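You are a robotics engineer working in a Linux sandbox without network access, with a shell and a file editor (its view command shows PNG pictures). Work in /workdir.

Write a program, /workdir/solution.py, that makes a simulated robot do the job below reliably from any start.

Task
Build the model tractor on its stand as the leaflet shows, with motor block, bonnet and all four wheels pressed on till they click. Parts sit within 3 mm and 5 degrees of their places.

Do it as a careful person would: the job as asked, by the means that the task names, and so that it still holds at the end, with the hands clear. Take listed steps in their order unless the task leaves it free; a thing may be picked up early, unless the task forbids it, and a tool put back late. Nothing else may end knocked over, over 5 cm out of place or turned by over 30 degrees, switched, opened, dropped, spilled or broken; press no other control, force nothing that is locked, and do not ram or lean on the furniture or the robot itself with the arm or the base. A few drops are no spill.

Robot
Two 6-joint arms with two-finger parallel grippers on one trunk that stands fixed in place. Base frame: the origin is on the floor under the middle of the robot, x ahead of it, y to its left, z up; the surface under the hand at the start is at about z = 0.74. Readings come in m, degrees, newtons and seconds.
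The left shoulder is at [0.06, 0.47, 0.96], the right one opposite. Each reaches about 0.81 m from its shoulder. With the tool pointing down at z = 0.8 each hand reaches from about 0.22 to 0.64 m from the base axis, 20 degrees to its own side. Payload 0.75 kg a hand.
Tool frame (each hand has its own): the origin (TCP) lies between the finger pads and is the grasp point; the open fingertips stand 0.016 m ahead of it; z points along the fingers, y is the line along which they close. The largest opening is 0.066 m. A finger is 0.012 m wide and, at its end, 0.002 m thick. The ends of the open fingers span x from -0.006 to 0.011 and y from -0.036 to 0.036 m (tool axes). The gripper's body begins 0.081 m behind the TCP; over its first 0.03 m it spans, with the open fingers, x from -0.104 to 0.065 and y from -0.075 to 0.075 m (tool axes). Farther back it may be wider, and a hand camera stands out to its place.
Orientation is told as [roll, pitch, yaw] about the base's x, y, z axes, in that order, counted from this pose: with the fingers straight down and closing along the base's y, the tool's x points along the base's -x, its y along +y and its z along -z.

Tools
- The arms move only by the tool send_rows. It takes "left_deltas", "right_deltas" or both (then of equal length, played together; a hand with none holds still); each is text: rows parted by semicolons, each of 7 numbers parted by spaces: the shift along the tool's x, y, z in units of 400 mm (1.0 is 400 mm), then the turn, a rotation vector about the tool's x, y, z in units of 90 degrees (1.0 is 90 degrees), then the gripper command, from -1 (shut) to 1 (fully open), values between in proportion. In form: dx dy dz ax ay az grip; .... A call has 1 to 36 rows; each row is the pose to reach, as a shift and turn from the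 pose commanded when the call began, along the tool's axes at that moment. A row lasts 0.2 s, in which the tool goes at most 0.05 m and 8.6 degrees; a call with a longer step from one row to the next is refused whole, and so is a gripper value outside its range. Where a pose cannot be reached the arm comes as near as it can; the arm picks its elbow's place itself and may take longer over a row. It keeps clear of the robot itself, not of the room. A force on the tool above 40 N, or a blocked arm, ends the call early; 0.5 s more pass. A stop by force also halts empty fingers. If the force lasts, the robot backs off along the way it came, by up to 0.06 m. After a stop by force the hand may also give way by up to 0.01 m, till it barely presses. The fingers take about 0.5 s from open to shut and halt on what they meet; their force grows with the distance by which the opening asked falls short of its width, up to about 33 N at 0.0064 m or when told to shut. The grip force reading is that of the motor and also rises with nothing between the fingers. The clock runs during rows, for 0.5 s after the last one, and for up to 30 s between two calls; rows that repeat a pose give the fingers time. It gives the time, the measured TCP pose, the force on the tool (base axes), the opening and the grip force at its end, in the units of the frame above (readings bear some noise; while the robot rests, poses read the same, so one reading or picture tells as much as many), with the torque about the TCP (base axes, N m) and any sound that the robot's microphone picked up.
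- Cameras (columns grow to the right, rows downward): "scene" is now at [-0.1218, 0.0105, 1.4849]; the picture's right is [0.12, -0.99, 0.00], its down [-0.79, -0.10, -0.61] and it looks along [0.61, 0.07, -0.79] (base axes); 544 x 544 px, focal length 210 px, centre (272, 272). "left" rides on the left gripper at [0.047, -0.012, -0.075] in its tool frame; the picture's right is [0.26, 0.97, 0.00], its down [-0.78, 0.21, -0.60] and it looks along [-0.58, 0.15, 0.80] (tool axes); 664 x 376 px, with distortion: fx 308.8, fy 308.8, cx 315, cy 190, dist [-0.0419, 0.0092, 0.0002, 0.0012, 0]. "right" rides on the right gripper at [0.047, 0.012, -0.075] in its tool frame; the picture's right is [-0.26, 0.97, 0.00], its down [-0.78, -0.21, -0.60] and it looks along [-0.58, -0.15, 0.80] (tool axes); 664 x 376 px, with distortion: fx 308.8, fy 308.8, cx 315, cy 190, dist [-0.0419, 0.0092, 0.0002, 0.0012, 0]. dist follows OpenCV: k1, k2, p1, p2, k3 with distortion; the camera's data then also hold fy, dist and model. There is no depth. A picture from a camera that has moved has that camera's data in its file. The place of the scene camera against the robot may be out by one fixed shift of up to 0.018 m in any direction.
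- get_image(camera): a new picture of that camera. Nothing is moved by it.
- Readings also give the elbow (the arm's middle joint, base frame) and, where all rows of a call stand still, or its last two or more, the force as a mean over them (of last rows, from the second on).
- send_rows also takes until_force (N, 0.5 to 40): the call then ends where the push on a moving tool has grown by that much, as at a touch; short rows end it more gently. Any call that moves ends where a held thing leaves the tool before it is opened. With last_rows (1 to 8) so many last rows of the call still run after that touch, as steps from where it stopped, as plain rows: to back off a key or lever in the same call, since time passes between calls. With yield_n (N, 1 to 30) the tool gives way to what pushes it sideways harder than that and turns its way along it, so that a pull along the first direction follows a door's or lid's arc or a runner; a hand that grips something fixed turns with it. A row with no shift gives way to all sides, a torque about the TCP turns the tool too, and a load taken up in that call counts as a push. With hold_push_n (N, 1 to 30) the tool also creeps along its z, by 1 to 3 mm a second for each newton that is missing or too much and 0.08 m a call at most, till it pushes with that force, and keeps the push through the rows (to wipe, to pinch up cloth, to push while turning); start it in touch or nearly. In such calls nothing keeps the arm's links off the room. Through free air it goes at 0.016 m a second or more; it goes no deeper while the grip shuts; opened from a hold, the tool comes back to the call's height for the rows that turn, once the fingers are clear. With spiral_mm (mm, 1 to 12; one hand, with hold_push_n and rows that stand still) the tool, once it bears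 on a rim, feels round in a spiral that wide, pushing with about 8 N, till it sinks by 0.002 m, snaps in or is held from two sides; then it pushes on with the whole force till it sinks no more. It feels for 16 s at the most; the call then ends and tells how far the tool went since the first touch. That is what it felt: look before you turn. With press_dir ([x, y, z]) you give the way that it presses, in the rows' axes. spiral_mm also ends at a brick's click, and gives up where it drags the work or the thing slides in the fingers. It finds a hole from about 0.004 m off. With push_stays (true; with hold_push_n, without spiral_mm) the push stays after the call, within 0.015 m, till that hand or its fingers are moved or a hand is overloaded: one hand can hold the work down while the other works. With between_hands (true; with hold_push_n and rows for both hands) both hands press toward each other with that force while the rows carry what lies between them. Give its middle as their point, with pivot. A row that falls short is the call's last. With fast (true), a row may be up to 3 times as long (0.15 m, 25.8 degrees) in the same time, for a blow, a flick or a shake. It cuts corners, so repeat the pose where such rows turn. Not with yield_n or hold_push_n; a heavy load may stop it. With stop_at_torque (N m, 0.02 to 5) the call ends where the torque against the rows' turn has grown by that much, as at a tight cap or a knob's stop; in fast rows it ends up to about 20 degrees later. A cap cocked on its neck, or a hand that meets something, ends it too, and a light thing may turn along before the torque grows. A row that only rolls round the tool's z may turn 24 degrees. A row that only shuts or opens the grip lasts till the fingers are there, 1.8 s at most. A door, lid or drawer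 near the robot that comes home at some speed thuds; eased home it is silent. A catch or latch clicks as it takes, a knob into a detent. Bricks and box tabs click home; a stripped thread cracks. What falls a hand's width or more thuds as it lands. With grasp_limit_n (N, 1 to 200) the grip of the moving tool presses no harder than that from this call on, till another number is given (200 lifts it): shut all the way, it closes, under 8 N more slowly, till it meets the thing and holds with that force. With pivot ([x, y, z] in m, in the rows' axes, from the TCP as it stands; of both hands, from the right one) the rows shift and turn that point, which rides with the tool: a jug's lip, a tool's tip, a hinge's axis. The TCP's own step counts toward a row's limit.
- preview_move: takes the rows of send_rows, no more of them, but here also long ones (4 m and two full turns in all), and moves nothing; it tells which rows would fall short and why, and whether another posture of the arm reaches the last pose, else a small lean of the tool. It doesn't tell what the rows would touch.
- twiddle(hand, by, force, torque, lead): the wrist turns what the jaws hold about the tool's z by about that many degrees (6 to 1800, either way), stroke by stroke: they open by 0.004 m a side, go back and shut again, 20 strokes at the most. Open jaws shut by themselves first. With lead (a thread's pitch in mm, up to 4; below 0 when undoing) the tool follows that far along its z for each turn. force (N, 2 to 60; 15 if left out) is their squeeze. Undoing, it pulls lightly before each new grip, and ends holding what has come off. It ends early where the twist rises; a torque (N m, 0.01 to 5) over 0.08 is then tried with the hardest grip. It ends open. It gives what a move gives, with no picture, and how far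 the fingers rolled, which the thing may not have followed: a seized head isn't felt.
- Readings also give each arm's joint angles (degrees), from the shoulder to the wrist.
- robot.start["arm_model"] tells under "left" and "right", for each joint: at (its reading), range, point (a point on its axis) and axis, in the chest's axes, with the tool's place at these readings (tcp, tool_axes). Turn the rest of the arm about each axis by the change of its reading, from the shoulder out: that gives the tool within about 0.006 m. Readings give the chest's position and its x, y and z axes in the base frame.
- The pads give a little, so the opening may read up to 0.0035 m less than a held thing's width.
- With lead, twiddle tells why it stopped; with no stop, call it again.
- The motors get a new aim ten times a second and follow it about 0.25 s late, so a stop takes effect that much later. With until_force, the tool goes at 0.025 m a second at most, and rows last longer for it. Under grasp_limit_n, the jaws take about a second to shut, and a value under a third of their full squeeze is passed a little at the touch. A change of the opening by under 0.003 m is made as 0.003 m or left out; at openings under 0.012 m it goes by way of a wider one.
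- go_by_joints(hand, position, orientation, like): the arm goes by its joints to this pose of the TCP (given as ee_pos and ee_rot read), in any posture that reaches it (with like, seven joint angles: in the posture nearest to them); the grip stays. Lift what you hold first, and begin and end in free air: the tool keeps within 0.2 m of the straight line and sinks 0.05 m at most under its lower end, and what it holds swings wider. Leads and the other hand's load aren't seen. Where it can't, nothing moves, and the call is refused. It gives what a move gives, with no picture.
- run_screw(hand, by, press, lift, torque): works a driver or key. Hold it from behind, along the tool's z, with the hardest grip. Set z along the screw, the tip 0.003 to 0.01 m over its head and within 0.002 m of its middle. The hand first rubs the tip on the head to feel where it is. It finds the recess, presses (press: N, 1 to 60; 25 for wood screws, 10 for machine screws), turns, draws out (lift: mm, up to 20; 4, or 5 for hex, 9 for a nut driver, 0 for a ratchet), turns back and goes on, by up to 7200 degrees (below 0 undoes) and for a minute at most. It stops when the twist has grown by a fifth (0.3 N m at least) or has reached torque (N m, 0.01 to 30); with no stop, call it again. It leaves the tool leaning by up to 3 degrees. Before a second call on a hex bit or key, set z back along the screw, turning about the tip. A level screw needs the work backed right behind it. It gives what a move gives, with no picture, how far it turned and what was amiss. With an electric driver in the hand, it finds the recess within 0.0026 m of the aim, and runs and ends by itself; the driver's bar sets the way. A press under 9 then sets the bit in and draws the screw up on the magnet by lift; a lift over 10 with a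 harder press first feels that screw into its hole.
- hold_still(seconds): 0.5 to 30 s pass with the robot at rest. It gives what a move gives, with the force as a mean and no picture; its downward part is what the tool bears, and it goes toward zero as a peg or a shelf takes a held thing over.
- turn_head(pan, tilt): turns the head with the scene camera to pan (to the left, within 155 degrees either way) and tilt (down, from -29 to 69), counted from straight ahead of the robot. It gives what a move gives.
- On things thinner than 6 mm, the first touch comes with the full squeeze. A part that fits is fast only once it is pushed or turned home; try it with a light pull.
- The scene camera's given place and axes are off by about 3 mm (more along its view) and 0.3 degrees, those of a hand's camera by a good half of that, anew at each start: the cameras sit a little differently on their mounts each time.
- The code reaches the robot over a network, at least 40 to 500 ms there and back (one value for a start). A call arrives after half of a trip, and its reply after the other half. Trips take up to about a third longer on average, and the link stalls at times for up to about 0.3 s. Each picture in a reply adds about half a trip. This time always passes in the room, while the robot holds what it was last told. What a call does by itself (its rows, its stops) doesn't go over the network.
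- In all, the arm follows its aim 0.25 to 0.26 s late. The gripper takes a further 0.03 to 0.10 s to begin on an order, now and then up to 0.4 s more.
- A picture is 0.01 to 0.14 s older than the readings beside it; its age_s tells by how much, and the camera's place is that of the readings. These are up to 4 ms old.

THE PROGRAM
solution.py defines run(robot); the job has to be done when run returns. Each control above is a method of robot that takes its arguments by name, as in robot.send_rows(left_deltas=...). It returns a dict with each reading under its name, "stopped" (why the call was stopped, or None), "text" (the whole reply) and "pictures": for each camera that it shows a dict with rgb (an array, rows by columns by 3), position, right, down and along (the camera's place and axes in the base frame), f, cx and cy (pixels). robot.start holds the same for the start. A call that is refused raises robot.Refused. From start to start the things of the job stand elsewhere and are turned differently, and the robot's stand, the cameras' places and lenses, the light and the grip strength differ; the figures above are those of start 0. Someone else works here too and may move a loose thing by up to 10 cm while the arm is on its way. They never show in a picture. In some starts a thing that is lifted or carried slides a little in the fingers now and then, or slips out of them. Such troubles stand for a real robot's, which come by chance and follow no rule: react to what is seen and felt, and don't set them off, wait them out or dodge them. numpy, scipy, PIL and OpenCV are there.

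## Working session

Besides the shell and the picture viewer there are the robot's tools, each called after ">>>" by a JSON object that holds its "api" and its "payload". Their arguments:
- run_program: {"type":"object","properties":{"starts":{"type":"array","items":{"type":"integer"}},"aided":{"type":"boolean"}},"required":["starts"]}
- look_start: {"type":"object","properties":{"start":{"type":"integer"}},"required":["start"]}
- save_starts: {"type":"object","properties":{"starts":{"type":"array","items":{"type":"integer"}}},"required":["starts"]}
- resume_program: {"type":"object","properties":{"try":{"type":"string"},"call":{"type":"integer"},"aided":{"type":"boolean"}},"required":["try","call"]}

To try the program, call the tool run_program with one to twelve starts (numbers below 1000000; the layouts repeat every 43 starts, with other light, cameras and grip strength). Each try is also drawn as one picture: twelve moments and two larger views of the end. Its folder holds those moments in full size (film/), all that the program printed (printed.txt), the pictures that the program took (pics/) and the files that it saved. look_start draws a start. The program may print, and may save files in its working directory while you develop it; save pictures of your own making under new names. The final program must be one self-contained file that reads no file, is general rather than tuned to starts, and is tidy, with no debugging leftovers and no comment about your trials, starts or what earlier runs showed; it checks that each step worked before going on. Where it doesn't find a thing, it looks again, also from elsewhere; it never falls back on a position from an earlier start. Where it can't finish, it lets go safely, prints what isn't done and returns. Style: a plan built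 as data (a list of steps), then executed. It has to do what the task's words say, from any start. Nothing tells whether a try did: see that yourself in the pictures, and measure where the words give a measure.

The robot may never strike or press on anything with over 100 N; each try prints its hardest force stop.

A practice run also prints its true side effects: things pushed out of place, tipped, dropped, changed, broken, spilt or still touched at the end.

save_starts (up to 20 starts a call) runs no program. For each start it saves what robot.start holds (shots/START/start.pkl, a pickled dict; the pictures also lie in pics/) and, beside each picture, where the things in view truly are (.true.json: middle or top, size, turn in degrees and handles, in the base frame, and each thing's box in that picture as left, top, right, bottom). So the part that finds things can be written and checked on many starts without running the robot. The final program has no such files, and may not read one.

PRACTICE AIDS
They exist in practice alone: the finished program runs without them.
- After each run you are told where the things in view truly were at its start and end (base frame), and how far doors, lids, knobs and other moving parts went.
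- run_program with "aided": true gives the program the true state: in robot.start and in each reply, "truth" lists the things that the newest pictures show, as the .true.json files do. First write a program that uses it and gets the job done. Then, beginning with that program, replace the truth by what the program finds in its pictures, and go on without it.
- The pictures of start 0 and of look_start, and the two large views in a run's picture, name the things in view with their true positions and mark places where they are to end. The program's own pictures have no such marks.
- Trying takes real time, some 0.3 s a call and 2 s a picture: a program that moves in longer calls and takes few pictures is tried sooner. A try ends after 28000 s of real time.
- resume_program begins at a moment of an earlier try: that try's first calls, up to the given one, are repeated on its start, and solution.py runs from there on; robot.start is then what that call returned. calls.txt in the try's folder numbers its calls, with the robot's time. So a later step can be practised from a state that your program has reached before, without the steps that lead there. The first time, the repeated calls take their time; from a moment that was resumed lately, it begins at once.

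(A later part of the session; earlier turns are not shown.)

>>> {"api": "run_program", "payload": {"starts": [303,305,317,324,326,328,330,332,333,335,337,341], "aided": true}}

```text
start 303: the program ran to its end; ended at 2248 s after 829 calls; force stops 0; side effects: none; picture: runs/023_start303/film.png
truly, at the start (base frame, m): tractor chassis on its stand middle [0.468, -0.015, 0.784], turned -90.0 degrees; radiator grille middle [0.417, 0.139, 0.764], turned 150.0 degrees; dash and fuel tank middle [0.389, 0.267, 0.771], turned 162.0 degrees; steering wheel middle [0.487, -0.192, 0.757], turned 178.0 degrees; exhaust stack middle [0.634, -0.143, 0.764], turned 113.0 degrees; air cleaner middle [0.443, -0.265, 0.76], turned -90.0 degrees; brown tractor seat middle [0.524, 0.272, 0.766], turned -112.0 degrees; roll bar middle [0.353, -0.182, 0.789], turned -90.0 degrees; front ballast middle [0.391, 0.191, 0.758], turned 35.0 degrees; mudguard middle [0.343, 0.141, 0.766], turned -80.0 degrees; mudguard middle [0.312, -0.229, 0.766], turned 163.0 degrees; grey motor block middle [0.597, 0.29, 0.763], turned 62.0 degrees; teal bonnet middle [0.595, -0.251, 0.76], turned -164.0 degrees; rear tractor wheel middle [0.478, 0.322, 0.791], turned 0.0 degrees; front tractor wheel middle [0.373, 0.326, 0.773], turned -2.0 degrees; rear tractor wheel middle [0.463, -0.361, 0.791], turned 3.0 degrees
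truly, at the end (base frame, m): tractor chassis on its stand middle [0.361, -0.003, 0.784], turned -88.0 degrees; radiator grille middle [0.297, -0.005, 0.821], turned -88.0 degrees; dash and fuel tank middle [0.381, -0.002, 0.842], turned -88.0 degrees; steering wheel middle [0.391, -0.002, 0.863], turned 113.0 degrees; exhaust stack middle [0.31, -0.009, 0.874], turned -158.0 degrees; air cleaner middle [0.343, 0.001, 0.861], turned -161.0 degrees; brown tractor seat middle [0.421, -0.001, 0.837], turned -86.0 degrees; roll bar middle [0.446, 0.0, 0.86], turned 92.0 degrees; front ballast middle [0.274, -0.006, 0.805], turned 92.0 degrees; mudguard middle [0.422, -0.034, 0.837], turned -88.0 degrees; mudguard middle [0.419, 0.032, 0.837], turned 92.0 degrees; grey motor block middle [0.338, -0.004, 0.825], turned -88.0 degrees; teal bonnet middle [0.328, -0.004, 0.847], turned -88.0 degrees; rear tractor wheel middle [0.419, 0.047, 0.806], turned 2.0 degrees; front tractor wheel middle [0.301, 0.038, 0.788], turned 2.0 degrees; rear tractor wheel middle [0.422, -0.049, 0.806], turned -178.0 degrees
truly, parts that move: right front tractor axle turns from 0 (shut) to 360 (open) degrees: -0 at the start, -0 to 8 on the way, 8 at the end; left front tractor axle turns from 0 (shut) to 360 (open) degrees: -0 at the start, -10.7 to 5.2 on the way, 5.2 at the end; right rear tractor axle turns from 0 (shut) to 360 (open) degrees: 0 at the start, -2.6 to 0.9 on the way, -2.2 at the end; left rear tractor axle turns from 0 (shut) to 360 (open) degrees: 0 at the start, -2.7 to 1.7 on the way, 1.6 at the end
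END []

start 305: the program ran to its end; ended at 2312 s after 911 calls; force stops 0; side effects: none; picture: runs/023_start305/film.png
truly, at the start (base frame, m): tractor chassis on its stand middle [0.502, 0.037, 0.784], turned -113.0 degrees; radiator grille middle [0.523, 0.185, 0.764], turned 114.0 degrees; dash and fuel tank middle [0.464, 0.341, 0.771], turned -169.0 degrees; steering wheel middle [0.503, -0.132, 0.757], turned -90.0 degrees; exhaust stack middle [0.678, -0.178, 0.764], turned -114.0 degrees; air cleaner middle [0.55, -0.142, 0.76], turned -15.0 degrees; brown tractor seat middle [0.348, 0.274, 0.766], turned -11.0 degrees; roll bar middle [0.403, -0.132, 0.789], turned -90.0 degrees; front ballast middle [0.474, 0.176, 0.758], turned -16.0 degrees; mudguard middle [0.548, 0.266, 0.766], turned 108.0 degrees; mudguard middle [0.372, -0.239, 0.766], turned 163.0 degrees; grey motor block middle [0.601, 0.325, 0.763], turned 99.0 degrees; teal bonnet middle [0.623, -0.247, 0.76], turned -172.0 degrees; rear tractor wheel middle [0.507, 0.381, 0.791], turned -1.0 degrees; front tractor wheel middle [0.402, 0.381, 0.773], turned -1.0 degrees; rear tractor wheel middle [0.513, -0.311, 0.791], turned 5.0 degrees
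truly, at the end (base frame, m): tractor chassis on its stand middle [0.378, 0.03, 0.784], turned -113.0 degrees; radiator grille middle [0.32, 0.056, 0.821], turned -114.0 degrees; dash and fuel tank middle [0.397, 0.022, 0.842], turned -114.0 degrees; steering wheel middle [0.406, 0.018, 0.863], turned -139.0 degrees; exhaust stack middle [0.33, 0.046, 0.874], turned -7.0 degrees; air cleaner middle [0.365, 0.041, 0.861], turned -9.0 degrees; brown tractor seat middle [0.434, 0.006, 0.837], turned -113.0 degrees; roll bar middle [0.456, -0.003, 0.86], turned -113.0 degrees; front ballast middle [0.299, 0.065, 0.805], turned 67.0 degrees; mudguard middle [0.446, 0.037, 0.837], turned 67.0 degrees; mudguard middle [0.42, -0.023, 0.837], turned -114.0 degrees; grey motor block middle [0.357, 0.039, 0.825], turned -114.0 degrees; teal bonnet middle [0.349, 0.043, 0.847], turned -114.0 degrees; rear tractor wheel middle [0.453, 0.051, 0.806], turned 156.0 degrees; front tractor wheel middle [0.342, 0.093, 0.788], turned -23.0 degrees; rear tractor wheel middle [0.414, -0.038, 0.806], turned -23.0 degrees
END []

start 317: the program ran to its end; ended at 2146 s after 894 calls; force stops 0; side effects: none; picture: runs/023_start317/film.png
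truly, at the start (base frame, m): tractor chassis on its stand middle [0.47, 0.005, 0.784], turned 95.0 degrees; radiator grille middle [0.635, 0.209, 0.764], turned -19.0 degrees; steering wheel middle [0.513, -0.223, 0.757], turned -179.0 degrees; exhaust stack middle [0.669, -0.085, 0.764], turned 111.0 degrees; air cleaner middle [0.53, -0.178, 0.76], turned 92.0 degrees; brown tractor seat middle [0.458, 0.229, 0.766], turned -134.0 degrees; roll bar middle [0.403, -0.132, 0.789], turned -90.0 degrees; front ballast middle [0.576, 0.186, 0.758], turned -17.0 degrees; mudguard middle [0.402, 0.168, 0.766], turned 89.0 degrees; mudguard middle [0.354, -0.12, 0.766], turned -13.0 degrees; grey motor block middle [0.583, 0.314, 0.763], turned -168.0 degrees; teal bonnet middle [0.673, -0.245, 0.757], turned -135.0 degrees; rear tractor wheel middle [0.515, 0.383, 0.791], turned 0.0 degrees; front tractor wheel middle [0.41, 0.38, 0.773], turned 0.0 degrees; rear tractor wheel middle [0.513, -0.311, 0.791], turned 3.0 degrees; front tractor wheel middle [0.408, -0.307, 0.773], turned 2.0 degrees
truly, at the end (base frame, m): tractor chassis on its stand middle [0.38, 0.032, 0.784], turned 96.0 degrees; radiator grille middle [0.444, 0.039, 0.821], turned 96.0 degrees; dash and fuel tank middle [0.36, 0.03, 0.842], turned 96.0 degrees; steering wheel middle [0.351, 0.029, 0.863], turned -26.0 degrees; exhaust stack middle [0.431, 0.042, 0.874], turned 114.0 degrees; air cleaner middle [0.397, 0.029, 0.861], turned -177.0 degrees; brown tractor seat middle [0.32, 0.026, 0.837], turned 97.0 degrees; roll bar middle [0.296, 0.023, 0.86], turned 97.0 degrees; front ballast middle [0.467, 0.041, 0.805], turned 97.0 degrees; mudguard middle [0.324, -0.007, 0.837], turned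 -85.0 degrees; mudguard middle [0.317, 0.059, 0.837], turned 96.0 degrees; grey motor block middle [0.403, 0.035, 0.825], turned 96.0 degrees; teal bonnet middle [0.413, 0.036, 0.847], turned 95.0 degrees; rear tractor wheel middle [0.316, 0.074, 0.806], turned 6.0 degrees; front tractor wheel middle [0.434, 0.081, 0.788], turned 6.0 degrees; rear tractor wheel middle [0.326, -0.022, 0.806], turned -174.0 degrees
END []

start 324: the program ran to its end; ended at 1739 s after 749 calls; force stops 0; side effects: none; picture: runs/023_start324/film.png
truly, at the start (base frame, m): tractor chassis on its stand middle [0.468, -0.015, 0.784], turned -90.0 degrees; radiator grille middle [0.416, 0.128, 0.764], turned -155.0 degrees; dash and fuel tank middle [0.497, 0.235, 0.771], turned 134.0 degrees; steering wheel middle [0.456, -0.274, 0.757], turned -144.0 degrees; exhaust stack middle [0.633, -0.216, 0.764], turned -77.0 degrees; air cleaner middle [0.527, -0.283, 0.76], turned -41.0 degrees; brown tractor seat middle [0.329, 0.178, 0.766], turned 157.0 degrees; roll bar middle [0.353, -0.182, 0.789], turned -90.0 degrees; front ballast middle [0.348, 0.258, 0.758], turned 12.0 degrees; mudguard middle [0.497, 0.137, 0.766], turned -158.0 degrees; mudguard middle [0.308, -0.292, 0.766], turned 176.0 degrees; grey motor block middle [0.627, 0.235, 0.754], turned -96.0 degrees; teal bonnet middle [0.672, -0.277, 0.751], turned 75.0 degrees; rear tractor wheel middle [0.451, 0.316, 0.791], turned 8.0 degrees; front tractor wheel middle [0.347, 0.303, 0.773], turned 7.0 degrees; rear tractor wheel middle [0.463, -0.361, 0.791], turned 4.0 degrees
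truly, at the end (base frame, m): tractor chassis on its stand middle [0.37, -0.005, 0.784], turned -90.0 degrees; radiator grille middle [0.306, -0.006, 0.821], turned -91.0 degrees; dash and fuel tank middle [0.39, -0.005, 0.842], turned -89.0 degrees; steering wheel middle [0.4, -0.005, 0.863], turned 158.0 degrees; exhaust stack middle [0.319, -0.011, 0.874], turned -88.0 degrees; air cleaner middle [0.352, 0.0, 0.861], turned -34.0 degrees; brown tractor seat middle [0.431, -0.005, 0.837], turned -88.0 degrees; roll bar middle [0.455, -0.005, 0.86], turned 90.0 degrees; front ballast middle [0.283, -0.006, 0.805], turned -89.0 degrees; mudguard middle [0.43, -0.038, 0.837], turned -90.0 degrees; mudguard middle [0.43, 0.028, 0.837], turned 90.0 degrees; grey motor block middle [0.347, -0.005, 0.825], turned -89.0 degrees; teal bonnet middle [0.337, -0.005, 0.847], turned -89.0 degrees; rear tractor wheel middle [0.43, 0.043, 0.806], turned 1.0 degrees; front tractor wheel middle [0.312, 0.038, 0.788], turned 0.0 degrees; rear tractor wheel middle [0.43, -0.053, 0.806], turned -180.0 degrees
truly, parts that move: left rear tractor axle turns from 0 (shut) to 360 (open) degrees: -3.9 at the start, -4.2 to -3 on the way, -3 at the end; right rear tractor axle turns from 0 (shut) to 360 (open) degrees: 0.2 at the start, 0.2 to 2.2 on the way, 2.2 at the end; left front tractor axle turns from 0 (shut) to 360 (open) degrees: 0 at the start, 0 to 0 on the way, 0 at the end
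END []

start 326: the program ran to its end; ended at 2169 s after 865 calls; force stops 0; side effects: none; picture: runs/023_start326/film.png
truly, at the start (base frame, m): tractor chassis on its stand middle [0.392, 0.035, 0.784], turned -91.0 degrees; radiator grille middle [0.319, 0.269, 0.764], turned -66.0 degrees; dash and fuel tank middle [0.502, 0.168, 0.771], turned 8.0 degrees; steering wheel middle [0.503, -0.169, 0.757], turned 151.0 degrees; exhaust stack middle [0.633, -0.122, 0.764], turned -180.0 degrees; air cleaner middle [0.476, -0.213, 0.76], turned 73.0 degrees; brown tractor seat middle [0.4, 0.206, 0.766], turned -75.0 degrees; roll bar middle [0.353, -0.132, 0.789], turned -90.0 degrees; front ballast middle [0.49, 0.255, 0.758], turned 15.0 degrees; mudguard middle [0.315, 0.427, 0.757], turned -109.0 degrees; mudguard middle [0.491, -0.383, 0.751], turned -97.0 degrees; grey motor block middle [0.57, 0.302, 0.763], turned 61.0 degrees; teal bonnet middle [0.555, -0.24, 0.76], turned -112.0 degrees; rear tractor wheel middle [0.459, 0.381, 0.791], turned 3.0 degrees; front tractor wheel middle [0.354, 0.373, 0.773], turned 3.0 degrees; rear tractor wheel middle [0.463, -0.311, 0.791], turned 5.0 degrees
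truly, at the end (base frame, m): tractor chassis on its stand middle [0.362, -0.017, 0.784], turned -81.0 degrees; radiator grille middle [0.299, -0.027, 0.821], turned -81.0 degrees; dash and fuel tank middle [0.382, -0.014, 0.842], turned -81.0 degrees; steering wheel middle [0.392, -0.012, 0.863], turned 35.0 degrees; exhaust stack middle [0.312, -0.03, 0.874], turned -68.0 degrees; air cleaner middle [0.344, -0.015, 0.861], turned -21.0 degrees; brown tractor seat middle [0.422, -0.007, 0.837], turned -80.0 degrees; roll bar middle [0.446, -0.004, 0.86], turned 99.0 degrees; front ballast middle [0.276, -0.031, 0.805], turned 99.0 degrees; mudguard middle [0.416, 0.025, 0.837], turned 100.0 degrees; mudguard middle [0.427, -0.04, 0.837], turned -81.0 degrees; grey motor block middle [0.339, -0.021, 0.825], turned -81.0 degrees; teal bonnet middle [0.33, -0.022, 0.847], turned -81.0 degrees; rear tractor wheel middle [0.414, 0.04, 0.806], turned 9.0 degrees; front tractor wheel middle [0.298, 0.017, 0.788], turned 9.0 degrees; rear tractor wheel middle [0.429, -0.055, 0.806], turned -171.0 degrees
END []

start 328: the program ran to its end; ended at 2475 s after 1053 calls; force stops 0; side effects: none; picture: runs/023_start328/film.png
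truly, at the start (base frame, m): tractor chassis on its stand middle [0.418, 0.035, 0.784], turned -90.0 degrees; radiator grille middle [0.337, 0.169, 0.764], turned 5.0 degrees; dash and fuel tank middle [0.384, 0.245, 0.771], turned 19.0 degrees; steering wheel middle [0.453, -0.114, 0.757], turned -2.0 degrees; exhaust stack middle [0.537, -0.188, 0.773], turned -56.0 degrees; air cleaner middle [0.462, -0.239, 0.76], turned 133.0 degrees; brown tractor seat middle [0.428, 0.121, 0.756], turned 77.0 degrees; roll bar middle [0.334, -0.123, 0.789], turned -100.0 degrees; front ballast middle [0.331, 0.221, 0.758], turned -149.0 degrees; mudguard middle [0.41, 0.323, 0.766], turned -121.0 degrees; mudguard middle [0.372, -0.241, 0.766], turned -81.0 degrees; grey motor block middle [0.557, 0.353, 0.761], turned 0.0 degrees; teal bonnet middle [0.559, -0.316, 0.758], turned 16.0 degrees; rear tractor wheel middle [0.413, 0.381, 0.791], turned 2.0 degrees; front tractor wheel middle [0.308, 0.377, 0.773], turned 1.0 degrees; rear tractor wheel middle [0.413, -0.317, 0.791], turned -4.0 degrees
truly, at the end (base frame, m): tractor chassis on its stand middle [0.359, -0.009, 0.784], turned -87.0 degrees; radiator grille middle [0.295, -0.013, 0.821], turned -87.0 degrees; dash and fuel tank middle [0.379, -0.008, 0.842], turned -87.0 degrees; steering wheel middle [0.389, -0.008, 0.863], turned -75.0 degrees; exhaust stack middle [0.308, -0.017, 0.874], turned 154.0 degrees; air cleaner middle [0.341, -0.005, 0.861], turned 122.0 degrees; brown tractor seat middle [0.419, -0.006, 0.837], turned -85.0 degrees; roll bar middle [0.443, -0.004, 0.86], turned 93.0 degrees; front ballast middle [0.272, -0.014, 0.805], turned -86.0 degrees; mudguard middle [0.42, -0.038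, 0.837], turned -87.0 degrees; mudguard middle [0.417, 0.027, 0.837], turned 93.0 degrees; grey motor block middle [0.336, -0.011, 0.825], turned -87.0 degrees; teal bonnet middle [0.326, -0.011, 0.847], turned -87.0 degrees; rear tractor wheel middle [0.416, 0.043, 0.806], turned -177.0 degrees; front tractor wheel middle [0.298, 0.031, 0.788], turned -177.0 degrees; rear tractor wheel middle [0.421, -0.054, 0.806], turned -177.0 degrees
truly, parts that move: right front tractor axle turns from 0 (shut) to 360 (open) degrees: -0 at the start, -0 to 0.8 on the way, 0.8 at the end; right rear tractor axle turns from 0 (shut) to 360 (open) degrees: 0 at the start, 0 to 10 on the way, 10 at the end; left front tractor axle turns from 0 (shut) to 360 (open) degrees: -0 at the start, -8 to -0 on the way, -8 at the end; left rear tractor axle turns from 0 (shut) to 360 (open) degrees: 0 at the start, -5.4 to 0 on the way, -5.4 at the end
END []

start 330: the program ran to its end; ended at 1727 s after 716 calls; force stops 0; side effects: none; picture: runs/023_start330/film.png
truly, at the start (base frame, m): tractor chassis on its stand middle [0.468, 0.035, 0.784], turned -90.0 degrees; radiator grille middle [0.439, 0.171, 0.764], turned -65.0 degrees; dash and fuel tank middle [0.303, 0.233, 0.771], turned 123.0 degrees; steering wheel middle [0.459, -0.193, 0.757], turned 160.0 degrees; exhaust stack middle [0.624, -0.115, 0.764], turned -47.0 degrees; air cleaner middle [0.497, -0.145, 0.76], turned -129.0 degrees; brown tractor seat middle [0.382, 0.413, 0.766], turned -80.0 degrees; roll bar middle [0.353, -0.132, 0.789], turned -90.0 degrees; front ballast middle [0.537, 0.16, 0.758], turned -81.0 degrees; mudguard middle [0.332, 0.325, 0.766], turned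 99.0 degrees; mudguard middle [0.353, -0.231, 0.766], turned -90.0 degrees; grey motor block middle [0.551, 0.364, 0.763], turned 61.0 degrees; teal bonnet middle [0.536, -0.215, 0.76], turned -90.0 degrees; rear tractor wheel middle [0.458, 0.376, 0.791], turned 3.0 degrees; front tractor wheel middle [0.353, 0.371, 0.773], turned 2.0 degrees; rear tractor wheel middle [0.463, -0.311, 0.791], turned 4.0 degrees
truly, at the end (base frame, m): tractor chassis on its stand middle [0.372, 0.0, 0.784], turned -87.0 degrees; radiator grille middle [0.308, -0.004, 0.821], turned -87.0 degrees; dash and fuel tank middle [0.392, 0.001, 0.842], turned -87.0 degrees; steering wheel middle [0.402, 0.001, 0.863], turned 100.0 degrees; exhaust stack middle [0.321, -0.008, 0.874], turned 67.0 degrees; air cleaner middle [0.355, 0.004, 0.861], turned -63.0 degrees; brown tractor seat middle [0.433, 0.003, 0.837], turned -87.0 degrees; roll bar middle [0.457, 0.004, 0.86], turned 93.0 degrees; front ballast middle [0.285, -0.005, 0.805], turned -87.0 degrees; mudguard middle [0.431, 0.035, 0.837], turned 93.0 degrees; mudguard middle [0.434, -0.03, 0.837], turned -87.0 degrees; grey motor block middle [0.349, -0.002, 0.825], turned -87.0 degrees; teal bonnet middle [0.34, -0.002, 0.847], turned -87.0 degrees; rear tractor wheel middle [0.43, 0.051, 0.806], turned 3.0 degrees; front tractor wheel middle [0.312, 0.04, 0.788], turned 3.0 degrees; rear tractor wheel middle [0.434, -0.046, 0.806], turned -177.0 degrees
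truly, parts that move: right front tractor axle turns from 0 (shut) to 360 (open) degrees: -0 at the start, -0 to -0 on the way, 0 at the end; left front tractor axle turns from 0 (shut) to 360 (open) degrees: -0 at the start, -0 to -0 on the way, -0 at the end; left rear tractor axle turns from 0 (shut) to 360 (open) degrees: -0 at the start, -0 to -0 on the way, -0 at the end
END []

start 332: the program ran to its end; ended at 2355 s after 985 calls; force stops 0; side effects: none; picture: runs/023_start332/film.png
truly, at the start (base frame, m): tractor chassis on its stand middle [0.508, 0.029, 0.784], turned 95.0 degrees; radiator grille middle [0.365, 0.178, 0.764], turned 38.0 degrees; dash and fuel tank middle [0.389, 0.237, 0.771], turned 74.0 degrees; steering wheel middle [0.509, -0.144, 0.757], turned 80.0 degrees; exhaust stack middle [0.68, -0.106, 0.764], turned 113.0 degrees; air cleaner middle [0.535, -0.252, 0.76], turned -53.0 degrees; brown tractor seat middle [0.419, 0.167, 0.766], turned -112.0 degrees; roll bar middle [0.404, -0.118, 0.789], turned -93.0 degrees; front ballast middle [0.456, 0.229, 0.758], turned 3.0 degrees; mudguard middle [0.593, 0.17, 0.766], turned -70.0 degrees; mudguard middle [0.458, -0.24, 0.766], turned -45.0 degrees; grey motor block middle [0.643, 0.333, 0.763], turned -6.0 degrees; teal bonnet middle [0.583, -0.21, 0.76], turned -93.0 degrees; rear tractor wheel middle [0.514, 0.373, 0.791], turned 3.0 degrees; front tractor wheel middle [0.409, 0.365, 0.773], turned 3.0 degrees; rear tractor wheel middle [0.505, -0.302, 0.791], turned 1.0 degrees
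truly, at the end (base frame, m): tractor chassis on its stand middle [0.375, 0.035, 0.783], turned 94.0 degrees; radiator grille middle [0.438, 0.039, 0.821], turned 94.0 degrees; dash and fuel tank middle [0.354, 0.034, 0.841], turned 95.0 degrees; steering wheel middle [0.344, 0.033, 0.861], turned -132.0 degrees; exhaust stack middle [0.425, 0.043, 0.873], turned -167.0 degrees; air cleaner middle [0.391, 0.031, 0.86], turned -132.0 degrees; brown tractor seat middle [0.314, 0.031, 0.836], turned 92.0 degrees; roll bar middle [0.289, 0.03, 0.858], turned -86.0 degrees; front ballast middle [0.462, 0.041, 0.805], turned 94.0 degrees; mudguard middle [0.313, 0.064, 0.835], turned 93.0 degrees; mudguard middle [0.316, -0.002, 0.835], turned -86.0 degrees; grey motor block middle [0.398, 0.037, 0.824], turned 93.0 degrees; teal bonnet middle [0.407, 0.037, 0.847], turned 93.0 degrees; rear tractor wheel middle [0.312, 0.08, 0.804], turned 6.0 degrees; front tractor wheel middle [0.43, 0.082, 0.788], turned 4.0 degrees; rear tractor wheel middle [0.318, -0.017, 0.804], turned -176.0 degrees
truly, parts that move: right front tractor axle turns from 0 (shut) to 360 (open) degrees: -0 at the start, -0.9 to 1.3 on the way, 1.3 at the end; right rear tractor axle turns from 0 (shut) to 360 (open) degrees: 0 at the start, -10.5 to 0 on the way, -9 at the end; left rear tractor axle turns from 0 (shut) to 360 (open) degrees: 0 at the start, -10 to 3.8 on the way, -10 at the end; left front tractor axle turns from 0 (shut) to 360 (open) degrees: 0 at the start, 0 to 6.1 on the way, 6.1 at the end
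END []

start 333: the program ran to its end; ended at 2352 s after 879 calls; force stops 0; side effects: none; picture: runs/023_start333/film.png
truly, at the start (base frame, m): tractor chassis on its stand middle [0.475, 0.063, 0.784], turned -91.0 degrees; radiator grille middle [0.573, 0.229, 0.764], turned -61.0 degrees; dash and fuel tank middle [0.34, 0.367, 0.771], turned -123.0 degrees; steering wheel middle [0.503, -0.132, 0.757], turned -90.0 degrees; exhaust stack middle [0.613, -0.116, 0.773], turned 116.0 degrees; air cleaner middle [0.545, -0.115, 0.76], turned -119.0 degrees; brown tractor seat middle [0.384, 0.305, 0.766], turned 106.0 degrees; roll bar middle [0.403, -0.132, 0.789], turned -90.0 degrees; front ballast middle [0.427, 0.206, 0.758], turned -28.0 degrees; mudguard middle [0.486, 0.265, 0.766], turned -111.0 degrees; mudguard middle [0.365, -0.245, 0.766], turned 128.0 degrees; grey motor block middle [0.587, 0.324, 0.763], turned 164.0 degrees; teal bonnet middle [0.584, -0.188, 0.76], turned 99.0 degrees; rear tractor wheel middle [0.499, 0.379, 0.791], turned 9.0 degrees; front tractor wheel middle [0.395, 0.365, 0.773], turned 8.0 degrees; rear tractor wheel middle [0.513, -0.311, 0.791], turned 3.0 degrees
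truly, at the end (base frame, m): tractor chassis on its stand middle [0.381, 0.067, 0.784], turned -89.0 degrees; radiator grille middle [0.317, 0.066, 0.821], turned -89.0 degrees; dash and fuel tank middle [0.402, 0.067, 0.842], turned -89.0 degrees; steering wheel middle [0.411, 0.068, 0.863], turned -148.0 degrees; exhaust stack middle [0.33, 0.061, 0.874], turned -144.0 degrees; air cleaner middle [0.364, 0.072, 0.861], turned 173.0 degrees; brown tractor seat middle [0.442, 0.068, 0.837], turned -89.0 degrees; roll bar middle [0.466, 0.068, 0.86], turned 90.0 degrees; front ballast middle [0.294, 0.066, 0.805], turned -89.0 degrees; mudguard middle [0.442, 0.035, 0.837], turned -89.0 degrees; mudguard middle [0.441, 0.101, 0.837], turned 91.0 degrees; grey motor block middle [0.358, 0.067, 0.825], turned -89.0 degrees; teal bonnet middle [0.349, 0.067, 0.847], turned -89.0 degrees; rear tractor wheel middle [0.44, 0.116, 0.806], turned 1.0 degrees; front tractor wheel middle [0.324, 0.023, 0.788], turned -179.0 degrees; rear tractor wheel middle [0.442, 0.02, 0.806], turned 1.0 degrees
END []

start 335: the program ran to its end; ended at 3062 s after 1114 calls; force stops 0; side effects: none; picture: runs/023_start335/film.png
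truly, at the start (base frame, m): tractor chassis on its stand middle [0.418, 0.035, 0.784], turned -90.0 degrees; radiator grille middle [0.295, 0.337, 0.764], turned 73.0 degrees; dash and fuel tank middle [0.437, 0.327, 0.771], turned -30.0 degrees; steering wheel middle [0.43, -0.104, 0.757], turned 52.0 degrees; exhaust stack middle [0.581, -0.086, 0.764], turned 2.0 degrees; air cleaner middle [0.465, -0.164, 0.76], turned -139.0 degrees; brown tractor seat middle [0.37, 0.168, 0.766], turned -22.0 degrees; roll bar middle [0.303, -0.132, 0.789], turned -90.0 degrees; front ballast middle [0.275, 0.246, 0.758], turned 45.0 degrees; mudguard middle [0.357, 0.271, 0.766], turned 3.0 degrees; mudguard middle [0.331, -0.194, 0.766], turned -82.0 degrees; grey motor block middle [0.521, 0.314, 0.763], turned 81.0 degrees; teal bonnet middle [0.567, -0.209, 0.757], turned -28.0 degrees; rear tractor wheel middle [0.438, 0.369, 0.791], turned -2.0 degrees; front tractor wheel middle [0.334, 0.38, 0.773], turned -5.0 degrees; rear tractor wheel middle [0.413, -0.311, 0.791], turned 4.0 degrees
truly, at the end (base frame, m): tractor chassis on its stand middle [0.363, 0.002, 0.784], turned -90.0 degrees; radiator grille middle [0.299, 0.001, 0.821], turned -90.0 degrees; dash and fuel tank middle [0.383, 0.001, 0.842], turned -90.0 degrees; steering wheel middle [0.401, 0.013, 0.841], turned -108.0 degrees; exhaust stack middle [0.312, -0.004, 0.874], turned 151.0 degrees; air cleaner middle [0.346, 0.006, 0.861], turned -131.0 degrees; brown tractor seat middle [0.424, 0.002, 0.837], turned -90.0 degrees; roll bar middle [0.448, 0.002, 0.86], turned -90.0 degrees; front ballast middle [0.276, 0.001, 0.805], turned 90.0 degrees; mudguard middle [0.423, 0.035, 0.837],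 turned 90.0 degrees; mudguard middle [0.423, -0.031, 0.837], turned -90.0 degrees; grey motor block middle [0.34, 0.001, 0.825], turned -90.0 degrees; teal bonnet middle [0.33, 0.001, 0.847], turned -90.0 degrees; rear tractor wheel middle [0.423, 0.05, 0.806], turned 5.0 degrees; front tractor wheel middle [0.305, 0.045, 0.788], turned 1.0 degrees; rear tractor wheel middle [0.423, -0.047, 0.806], turned -180.0 degrees
truly, parts that move: right front tractor axle turns from 0 (shut) to 360 (open) degrees: -0 at the start, -0 to 2.1 on the way, 2 at the end; left front tractor axle turns from 0 (shut) to 360 (open) degrees: -0 at the start, -0 to -0 on the way, 0 at the end; right rear tractor axle turns from 0 (shut) to 360 (open) degrees: 0 at the start, -19.6 to 3.4 on the way, -13 at the end; left rear tractor axle turns from 0 (shut) to 360 (open) degrees: 0 at the start, -2.9 to 0 on the way, -1.6 at the end
END ['fit the steering wheel']

start 337: the program ran to its end; ended at 2741 s after 1102 calls; force stops 0; side effects: none; picture: runs/023_start337/film.png
truly, at the start (base frame, m): tractor chassis on its stand middle [0.479, 0.033, 0.784], turned -77.0 degrees; radiator grille middle [0.382, 0.22, 0.764], turned -171.0 degrees; dash and fuel tank middle [0.388, 0.402, 0.771], turned -69.0 degrees; steering wheel middle [0.504, -0.111, 0.757], turned 11.0 degrees; exhaust stack middle [0.604, -0.181, 0.773], turned 100.0 degrees; air cleaner middle [0.521, -0.199, 0.76], turned -117.0 degrees; brown tractor seat middle [0.533, 0.274, 0.766], turned -125.0 degrees; roll bar middle [0.4, -0.139, 0.789], turned -85.0 degrees; front ballast middle [0.467, 0.297, 0.758], turned 96.0 degrees; mudguard middle [0.382, 0.296, 0.766],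 turned -67.0 degrees; mudguard middle [0.358, -0.198, 0.766], turned -171.0 degrees; grey motor block middle [0.656, 0.289, 0.763], turned -51.0 degrees; teal bonnet middle [0.646, -0.273, 0.76], turned -161.0 degrees; rear tractor wheel middle [0.528, 0.371, 0.791], turned 10.0 degrees; front tractor wheel middle [0.423, 0.362, 0.773], turned 6.0 degrees; rear tractor wheel middle [0.524, -0.308, 0.791], turned 11.0 degrees
truly, at the end (base frame, m): tractor chassis on its stand middle [0.374, 0.046, 0.784], turned -75.0 degrees; radiator grille middle [0.313, 0.029, 0.821], turned -75.0 degrees; dash and fuel tank middle [0.394, 0.052, 0.842], turned -75.0 degrees; steering wheel middle [0.404, 0.054, 0.863], turned -37.0 degrees; exhaust stack middle [0.604, -0.181, 0.773], turned 100.0 degrees; air cleaner middle [0.428, 0.325, 0.76], turned 168.0 degrees; brown tractor seat middle [0.433, 0.062, 0.837], turned -74.0 degrees; roll bar middle [0.456, 0.068, 0.86], turned -74.0 degrees; front ballast middle [0.291, 0.024, 0.805], turned -74.0 degrees; mudguard middle [0.423, 0.094, 0.837], turned 105.0 degrees; mudguard middle [0.441, 0.03, 0.837], turned -75.0 degrees; grey motor block middle [0.352, 0.04, 0.825], turned -75.0 degrees; teal bonnet middle [0.667, -0.266, 0.757], turned -161.0 degrees; rear tractor wheel middle [0.42, 0.109, 0.806], turned 15.0 degrees; front tractor wheel middle [0.307, 0.073, 0.788], turned -165.0 degrees; rear tractor wheel middle [0.445, 0.016, 0.806], turned 15.0 degrees
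truly, parts that move: right front tractor axle turns from 0 (shut) to 360 (open) degrees: 0 at the start, 0 to 0 on the way, 0 at the end; right rear tractor axle turns from 0 (shut) to 360 (open) degrees: 0 at the start, -6.1 to 0 on the way, -2.7 at the end; left rear tractor axle turns from 0 (shut) to 360 (open) degrees: -0 at the start, -0 to -0 on the way, -0 at the end
END ['fit the bonnet', 'fit the air cleaner']

start 341: the program ran to its end; ended at 1964 s after 722 calls; force stops 0; side effects: none; picture: runs/023_start341/film.png
truly, at the start (base frame, m): tractor chassis on its stand middle [0.468, -0.015, 0.784], turned -90.0 degrees; radiator grille middle [0.463, 0.219, 0.764], turned 101.0 degrees; dash and fuel tank middle [0.503, 0.294, 0.771], turned -35.0 degrees; steering wheel middle [0.475, -0.173, 0.757], turned 81.0 degrees; exhaust stack middle [0.578, -0.163, 0.773], turned 115.0 degrees; air cleaner middle [0.464, -0.291, 0.76], turned 32.0 degrees; brown tractor seat middle [0.408, 0.134, 0.766], turned 113.0 degrees; roll bar middle [0.353, -0.182, 0.789], turned -90.0 degrees; front ballast middle [0.405, 0.286, 0.758], turned -75.0 degrees; mudguard middle [0.482, 0.131, 0.766], turned 93.0 degrees; mudguard middle [0.328, -0.292, 0.766], turned 84.0 degrees; grey motor block middle [0.586, 0.222, 0.763], turned 12.0 degrees; teal bonnet middle [0.547, -0.25, 0.76], turned 110.0 degrees; rear tractor wheel middle [0.455, 0.335, 0.791], turned 6.0 degrees; front tractor wheel middle [0.35, 0.325, 0.773], turned 5.0 degrees; rear tractor wheel middle [0.463, -0.361, 0.791], turned 3.0 degrees
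truly, at the end (base frame, m): tractor chassis on its stand middle [0.354, -0.003, 0.784], turned -87.0 degrees; radiator grille middle [0.29, -0.006, 0.821], turned -87.0 degrees; dash and fuel tank middle [0.374, -0.002, 0.842], turned -87.0 degrees; steering wheel middle [0.384, -0.001, 0.863], turned -4.0 degrees; exhaust stack middle [0.303, -0.011, 0.874], turned -137.0 degrees; air cleaner middle [0.336, 0.001, 0.861], turned 103.0 degrees; brown tractor seat middle [0.414, 0.001, 0.837], turned -85.0 degrees; roll bar middle [0.439, 0.002, 0.86], turned 93.0 degrees; front ballast middle [0.267, -0.007, 0.805], turned -87.0 degrees; mudguard middle [0.416, -0.032, 0.837], turned -87.0 degrees; mudguard middle [0.412, 0.034, 0.837], turned 93.0 degrees; grey motor block middle [0.331, -0.004, 0.825], turned -86.0 degrees; teal bonnet middle [0.321, -0.004, 0.847], turned -86.0 degrees; rear tractor wheel middle [0.411, 0.049, 0.806], turned -177.0 degrees; front tractor wheel middle [0.294, 0.038, 0.788], turned -177.0 degrees; rear tractor wheel middle [0.416, -0.048, 0.806], turned 4.0 degrees
END []
```

```bash
cd /workdir; grep -E "TROUBLE|FAILED|Traceback" runs/023_start*/dev.txt | sed 's/runs.023_start//; s/.dev.txt: */ /; s/TROUBLE//' | cut -c1-130; grep -h "^ *[0-9]* #[0-9]* stand\| real " runs/023_start*/dev.txt | cut -c1-140; python3 dev/en.py 023 2>&1 | tail -15
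```

```text
303 539 #202  fit the dash: the dash is no longer where it was
303 1398 #502  fit the ballast: the ballast slipped out of the fingers
303 1711 #624  fit the right mudguard: the mudguard has slid in the fingers
305 509 #215  fit the bonnet: the bonnet is no longer where it was
305 1159 #446  fit the right rear wheel: the rear wheel does not go on
317 1437 #595  fit the left mudguard: the mudguard does not go on
317 1902 #794  fit the air cleaner: the air cleaner has slid in the fingers
328 334 #150  fit the grille: the grille slipped out of the fingers
328 496 #217  fit the grille: the fingers did not close on the grille as they should
328 590 #259  fit the dash: the dash slipped out of the fingers
328 1742 #727  fit the left mudguard: the mudguard does not go on
328 2262 #970  fit the exhaust: the exhaust does not sit on its place
332 783 #345  fit the bonnet: the bonnet does not go on
332 1028 #425  fit the bonnet: the bonnet does not go on
333 419 #164  fit the grille: the grille slipped out of the fingers
333 1570 #581  fit the left mudguard: the mudguard slipped out of the fingers
333 2166 #801  fit the air cleaner: the air cleaner does not sit on its place
335 1119 #424  press the front wheels home: there is no free way for the hand
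335 1470 #565  fit the left mudguard: the mudguard does not go on
335 1828 #705  fit the steering wheel: the steering wheel does not sit on its place
335 2037 #773  fit the steering wheel: the steering wheel is not to be seen
335 2133 #809  fit the steering wheel: there is no way to take the steering wheel
335 2372 #888  fit the steering wheel: the steering wheel is not to be seen
335 2566 #948  fit the steering wheel: the steering wheel is not to be seen
335 2739 #1002  fit the steering wheel: the steering wheel is not to be seen
335 2924 #1059  fit the steering wheel: the steering wheel is not to be seen
335 2931 #1061 FAILED fit the steering wheel
337 568 #221  fit the bonnet: the fingers did not close on the bonnet as they should
337 612 #235  fit the bonnet: there is no way to take the bonnet
337 660 #247  fit the bonnet: there is no way to take the bonnet
337 706 #259  fit the bonnet: there is no way to take the bonnet
337 754 #271  fit the bonnet: there is no way to take the bonnet
337 805 #283  fit the bonnet: there is no way to take the bonnet
337 854 #295  fit the bonnet: there is no way to take the bonnet
337 869 #298 FAILED fit the bonnet
337 2031 #752  fit the air cleaner: the air cleaner does not sit on its place
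337 2155 #818  fit the air cleaner: the air cleaner does not sit on its place
337 2240 #860  fit the air cleaner: the air cleaner does not sit on its place
337 2368 #920  fit the air cleaner: the air cleaner does not sit on its place
337 2466 #965  fit the air cleaner: the air cleaner does not sit on its place
337 2592 #1031  fit the air cleaner: the air cleaner does not sit on its place
337 2729 #1098  fit the air cleaner: the air cleaner does not go on
337 2734 #1101 FAILED fit the air cleaner
 111 #57 stand [473.74 -15.37 739.95] 179.5 -> [360.     4.63 739.95] front 259.0
2248 #829 real 4709.29 cpu 649.32
  90 #57 stand [505.6   34.86 739.93] 156.91 -> [373.    24.86 739.93] front 301.0
2312 #911 real 5347.59 cpu 762.91
  90 #57 stand [473.79  -0.63 739.94] 4.55 -> [376.    29.37 739.94] front 304.0
2146 #894 real 4782.49 cpu 659.5
  87 #57 stand [469.65 -10.7  739.96] -179.49 -> [360.    -0.7  739.96] front 253.0
1739 #749 real 4063.31 cpu 561.3
  93 #57 stand [392.57  41.46 739.83] 179.44 -> [360.     1.46 739.83] front 253.0
2169 #865 real 4990.01 cpu 749.02
  89 #57 stand [419.65  39.09 739.96] -179.29 -> [360.    -0.91 739.96] front 208.0
2475 #1053 real 5339.4 cpu 787.63
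  90 #57 stand [466.03  33.99 739.92] 179.55 -> [360.     3.99 739.92] front 250.0
1727 #716 real 3995.35 cpu 579.19
  86 #57 stand [508.7   29.19 739.94] 5.17 -> [376.    29.19 739.94] front 298.0
2355 #985 real 5045.34 cpu 659.55
 105 #57 stand [477.38  60.58 739.97] 178.71 -> [370.    60.58 739.97] front 298.0
2352 #879 real 5013.79 cpu 732.87
 102 #57 stand [416.25  35.06 739.93] 179.95 -> [360.     5.06 739.93] front 205.0
3062 #1114 real 6289.64 cpu 1266.12
 104 #57 stand [476.    34.01 739.94] -166.15 -> [367.    44.01 739.94] front 295.0
2741 #1102 real 5531.92 cpu 722.06
 107 #57 stand [474.86 -16.3  739.96] -179.93 -> [360.     3.7  739.96] front 256.0
1964 #722 real 4270.25 cpu 556.19
303 motor b#133L (-0,0,11)~(3,-1,8)X (0,-2,9) | grille#181L (1,-1,3) | dash#217L (-1,0,8)~(2,-1,0) | bonnet#252R (-0,-1,11)~(10,2,9)X (0,-1,10) | rear wh#297R (0,0,15) | rear wh#336L (-0,1,12) | front w#396R (-0,1,6) | front w#431L (-0,-0,5) | ballast#526L (0,1,7) | seat#553L (1,-0,0) | mudguar#579L (1,-0,0)X (0,1,8) | mudguar#615R | mudguar#662R (0,1,8)X (-2,2,8) | roll ba#708R (1,1,2) | steerin#734R (1,3,9) | air cle#764R (-0,0,-1) | exhaust#790R (-0,-0,1)
305 motor b#133L (1,1,2) | grille#161L (-0,0,7)~(1,1,-1) | dash#190L (1,-0,2) | bonnet#273R (1,-0,4) | rear wh#303R (0,0,10) | rear wh#341L (-1,-0,15)X (-0,0,15)~(1,2,9) slide_onX1.3 2.1 8.7 (-1,0,15)~(3,-7,14)X (0,0,16)~(4,-2,16)X | rear wh#467L (-1,5,16) | front w#538R (0,-1,9) | front w#574L (-0,-1,7) | ballast#637L (1,-0,7)X (2,1,8)~(-0,2,-2) | seat#678L (1,0,0) | mudguar#705R (0,1,4) | mudguar#736L (0,1,4)X (2,1,8) | roll ba#776R (2,2,7) | steerin#806R (1,-3,2) | air cle#832R (-1,2,8)~(-2,-0,-1) | exhaust#861R (0,1,10)~(-1,0,5)
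317 motor b#132L (-0,1,4) | grille#183L (-0,-1,8) | dash#210L (-0,1,1) | bonnet#265R (-0,0,5) | rear wh#296L (-0,-0,11) | rear wh#335R (0,-0,17)~(0,1,8) | front w#404L (-1,-0,5) | front w#439R (2,-1,2) | ballast#501L (-0,1,6) | seat#530L (-2,1,4) | mudguar#556L (-2,1,4)X (-2,1,4)X (-2,1,4)X (-2,1,4)X | mudguar#631R (-2,1,4)X (-1,0,7) | mudguar#671L (2,0,9)~(0,-2,1) | roll ba#703R (1,0,-0) | steerin#729R (2,0,9) | air cle#756R (-1,-1,5) slide_onX 5.2 -6.3 1.9 (-1,-0,5) slide_onX-11.8  6.5  5.2 | air cle#813R (-1,-0,6)~(1,-0,-2) | exhaust#842R (1,-1,8)~(0,-15,-1)X (-2,0,2)
324 motor b#132L (-1,0,8) | grille#161L (0,-0,7) | dash#188L (-2,4,8) | bonnet#222R (1,-0,2) | rear wh#249R (-0,0,10) | rear wh#288L (-0,1,13) | front w#347R (-0,1,6) | front w#382L (-1,0,6) | ballast#446L (-1,2,8)~(-1,-0,0) | seat#480L (0,-1,0) | mudguar#507L (0,-1,0)X (0,-1,0)X | mudguar#553R (2,-1,4)X (-2,2,8)~(-0,-0,3) slide_onX-0.7 -0.5 6.3 (2,1,12)~(-0,0,0) | roll ba#617R (2,2,-1) | steerin#643R (0,2,1) | air cle#669R (-3,0,6)~(-1,-1,-2) | exhaust#707R (0,0,5)
326 motor b#127L (1,-0,4) | grille#161L (1,-0,3) | dash#187L (1,-0,8)~(5,2,0) | bonnet#221R (1,-2,9)~(0,-0,7)X (-0,0,8) | rear wh#267R (0,-0,10) | rear wh#306L (-0,-0,9) | front w#365R (1,1,5) | front w#399L (0,0,9)~(-7,-2,1)X (-0,0,9)~(-4,-8,2)X (-2,-0,6) | ballast#503L (2,0,8)~(-1,-1,0) | seat#532L (1,1,6) | mudguar#662L (-1,-1,9)~(-0,2,1) | mudguar#692L (-1,-1,9)X (-1,-1,9)X (-2,-0,5) | roll ba#738R (-3,-0,4) | steerin#769R (2,0,5) | air cle#797R (0,-0,1) | exhaust#823R (-1,-0,3)
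328 motor b#108L (0,-0,7) | grille#149L | grille#234L (-0,0,3) | dash#276L (0,-0,5) | bonnet#359R (-1,-0,13)~(1,-2,5) | rear wh#394R (-0,1,16)~(-1,-1,9) | rear wh#443L (-0,-0,14) | front w#502R (0,-0,6) | front w#537L (-0,-2,6) | ballast#596L (-1,-0,4) | seat#662L (0,0,0) | mudguar#689R (0,0,0)X (0,0,0)X (0,0,0)X (0,0,0)X | mudguar#743L (0,0,0)X (2,2,9) | mudguar#784R (2,-0,8)~(-0,0,1) | roll ba#814R (4,-1,8)X (-1,-0,4) | steerin#857R (-3,-1,5)X (-2,-2,5)X (-8,-2,10) | air cle#922R (0,-0,1) | exhaust#948R (0,3,1) NOSIT | exhaust#1016R (-0,1,4)
330 motor b#133L (1,1,4) | grille#163L (-1,-2,7) | dash#193L (2,-1,1) | bonnet#223R (1,1,8)~(-0,-1,2) | rear wh#256R (0,1,16) | rear wh#298L (-1,-0,11) | front w#358R (-0,0,6) | front w#393L (-0,-0,6) | ballast#459L (1,0,2) | seat#485L (-0,2,8)X (0,-1,0) | mudguar#523R (0,-1,0)X (1,-1,0) | mudguar#559L (1,-0,7) | roll ba#588R (2,1,3) | steerin#614R (-2,-1,8) | air cle#642R (-1,0,8)~(-1,-1,-0) | exhaust#671R (-1,0,3)
332 motor b#132L (-2,1,3) | grille#161L (-2,-2,8) | dash#196L (2,2,8) | bonnet#258R (3,0,15)~(2,3,15)X (3,1,14)~(1,-2,10)X (2,-2,13)~(1,-2,10)X (2,2,15)X | bonnet#368R (0,1,9)~(-1,-2,9)X (1,0,9)~(-0,-3,10)X (2,-0,9)~(3,-1,10)X (-0,2,9)~(-0,3,9)X | bonnet#472R (1,-1,9) | rear wh#504L (0,0,12) | rear wh#545R (-1,0,17) | front w#614L (-0,0,9) | front w#650R (2,0,5) | ballast#713L (0,-1,-1) | seat#741L (-1,0,6) | mudguar#768L (-1,0,6)X (-1,0,6)X (-0,-0,6) | mudguar#814R (-0,-0,6)X (-0,-0,6)X (1,0,0) | roll ba#858R (1,-1,4) | steerin#884R (-3,-1,2) | air cle#910R (0,-1,2) | exhaust#936R (1,-1,9)X (-1,0,1)
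333 motor b#134L (0,1,9) | grille#163L | grille#192L (2,-2,2) | dash#218L (2,-2,2) | bonnet#274L (1,-1,3) | rear wh#302R (-2,-2,10) | rear wh#342L (1,-0,13) | front w#406L (1,-0,5) | front w#460L (-1,-0,9) | ballast#524L (-2,0,4) | seat#554L (1,-2,0) | mudguar#580L | mudguar#629L (1,-2,0)X (1,-1,2) | mudguar#666R (1,-1,2)X (0,3,8) | roll ba#727L (3,-1,2) | steerin#753R (2,-0,1) | air cle#780R (-0,-1,7)~(-0,-5,2) NOSIT | air cle#812L (1,-0,7)~(0,-0,2) | exhaust#843R (1,1,1)
335 motor b#129L (-0,1,4) | grille#158L (-0,1,5) | dash#186L (1,1,4) | bonnet#217R (0,0,11) | rear wh#247R (-0,-1,11) | rear wh#286L (0,0,12) | front w#345R (-1,-0,4) | front w#380L (-1,-0,5) | ballast#472L (-0,0,6) | seat#499L (1,0,6) | mudguar#527R (1,0,6)X (1,0,6)X (1,0,6)X (1,0,6)X | mudguar#582R (1,0,6) | mudguar#610L (1,0,6)X (1,3,7) | roll ba#651R (-3,0,2) | steerin#677R (5,5,5) NOSIT | air cle#1073R (-0,0,0) | exhaust#1099R (1,0,4)
337 motor b#131L (1,-1,4) | grille#160L (2,-2,1) | dash#187L (-1,-1,8)~(2,1,0) | rear wh#311R (-1,1,15)~(-2,0,7) | rear wh#355L (-0,-0,12) | front w#423R (-1,-1,3) | front w#457L (0,-2,5) | ballast#520L (1,-0,8) | seat#547L (1,-1,-0) | mudguar#574R (-2,1,8) | mudguar#606L (-1,0,4) | roll ba#634R (0,0,7)~(1,1,-0) | steerin#663R (-2,-2,9)X (-1,-1,-0) | air cle#710R (2,-1,-5) slide_onX 5.5 -0.4 -14.9 (4,2,-3) slide_onX 9.4  3.4 -13.9 (2,2,2) NOSIT | air cle#762L (-2,-2,-1) slide_onX-4.6 -3. -7.8 (0,-3,2) slide_onX-2.5 -4.8 -4.3 (-2,-4,-2) slide_onX-4.7 -6.7 -9.3 (-1,-1,3) NOSIT | air cle#828L (-2,-4,-0) slide_onX-4.7 -7.1 -9.2 (1,-2,2) NOSIT | air cle#871L (-3,-2,-1) slide_onX-5.6 -0.7 -8.1 (-1,-1,5) slide_onX-4. -6.9 -7.2 (-2,-0,2) NOSIT | air cle#946L (0,-3,-2) NOSIT | air cle#976L (-1,-4,-0) slide_onX-2.2 -4.5 -2.  (-4,-5,-5) slide_onX -7.8 -7.6 -13.5 (-2,-2,0) slide_onX-4.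 -3.3 -9.3 (-0,0,2) NOSIT | air cle#1041L (-3,-2,-2) slide_onX -5.2 -1.9 -10.  (-2,-5,-2) slide_onX -4.5 -9.4 -10.3 (-4,-2,-1) slide_onX -9.9 -4.4 -11.5 (-0,-3,-1) slide_onX-2.7 -4.7 -7.4
341 motor b#113L (0,-2,2) | grille#142L (-1,-1,0) | dash#169L (1,-1,2) | bonnet#199R (-0,0,3) | rear wh#230R (-0,0,15) | rear wh#270L (2,-0,17)X (-0,0,14) | front w#343R (0,-0,8) | front w#379L (0,0,8) | ballast#451L (-1,-1,2) | seat#477L (-0,-2,4) | mudguar#503L (-0,-2,4)X (0,-1,8)X (0,-0,8)X (2,-1,9) | mudguar#567R (-0,-0,8)~(-1,-2,1) | roll ba#597R (1,2,5) | steerin#624R (1,-2,4) | air cle#651R (1,0,5) | exhaust#678R (1,1,10)
{'motor block': [13, 12, 12], 'grille': [12, 11, 12], 'dash': [12, 9, 12], 'bonnet': [21, 10, 11], 'rear wheel': [29, 23, 25], 'front wheel': [26, 24, 24], 'ballast': [13, 10, 12], 'seat': [13, 13, 12], 'mudguard': [57, 51, 24], 'roll bar': [13, 12, 12], 'steering wheel': [15, 15, 12], 'air cleaner': [35, 29, 35], 'exhaust': [14, 12, 12]}
```

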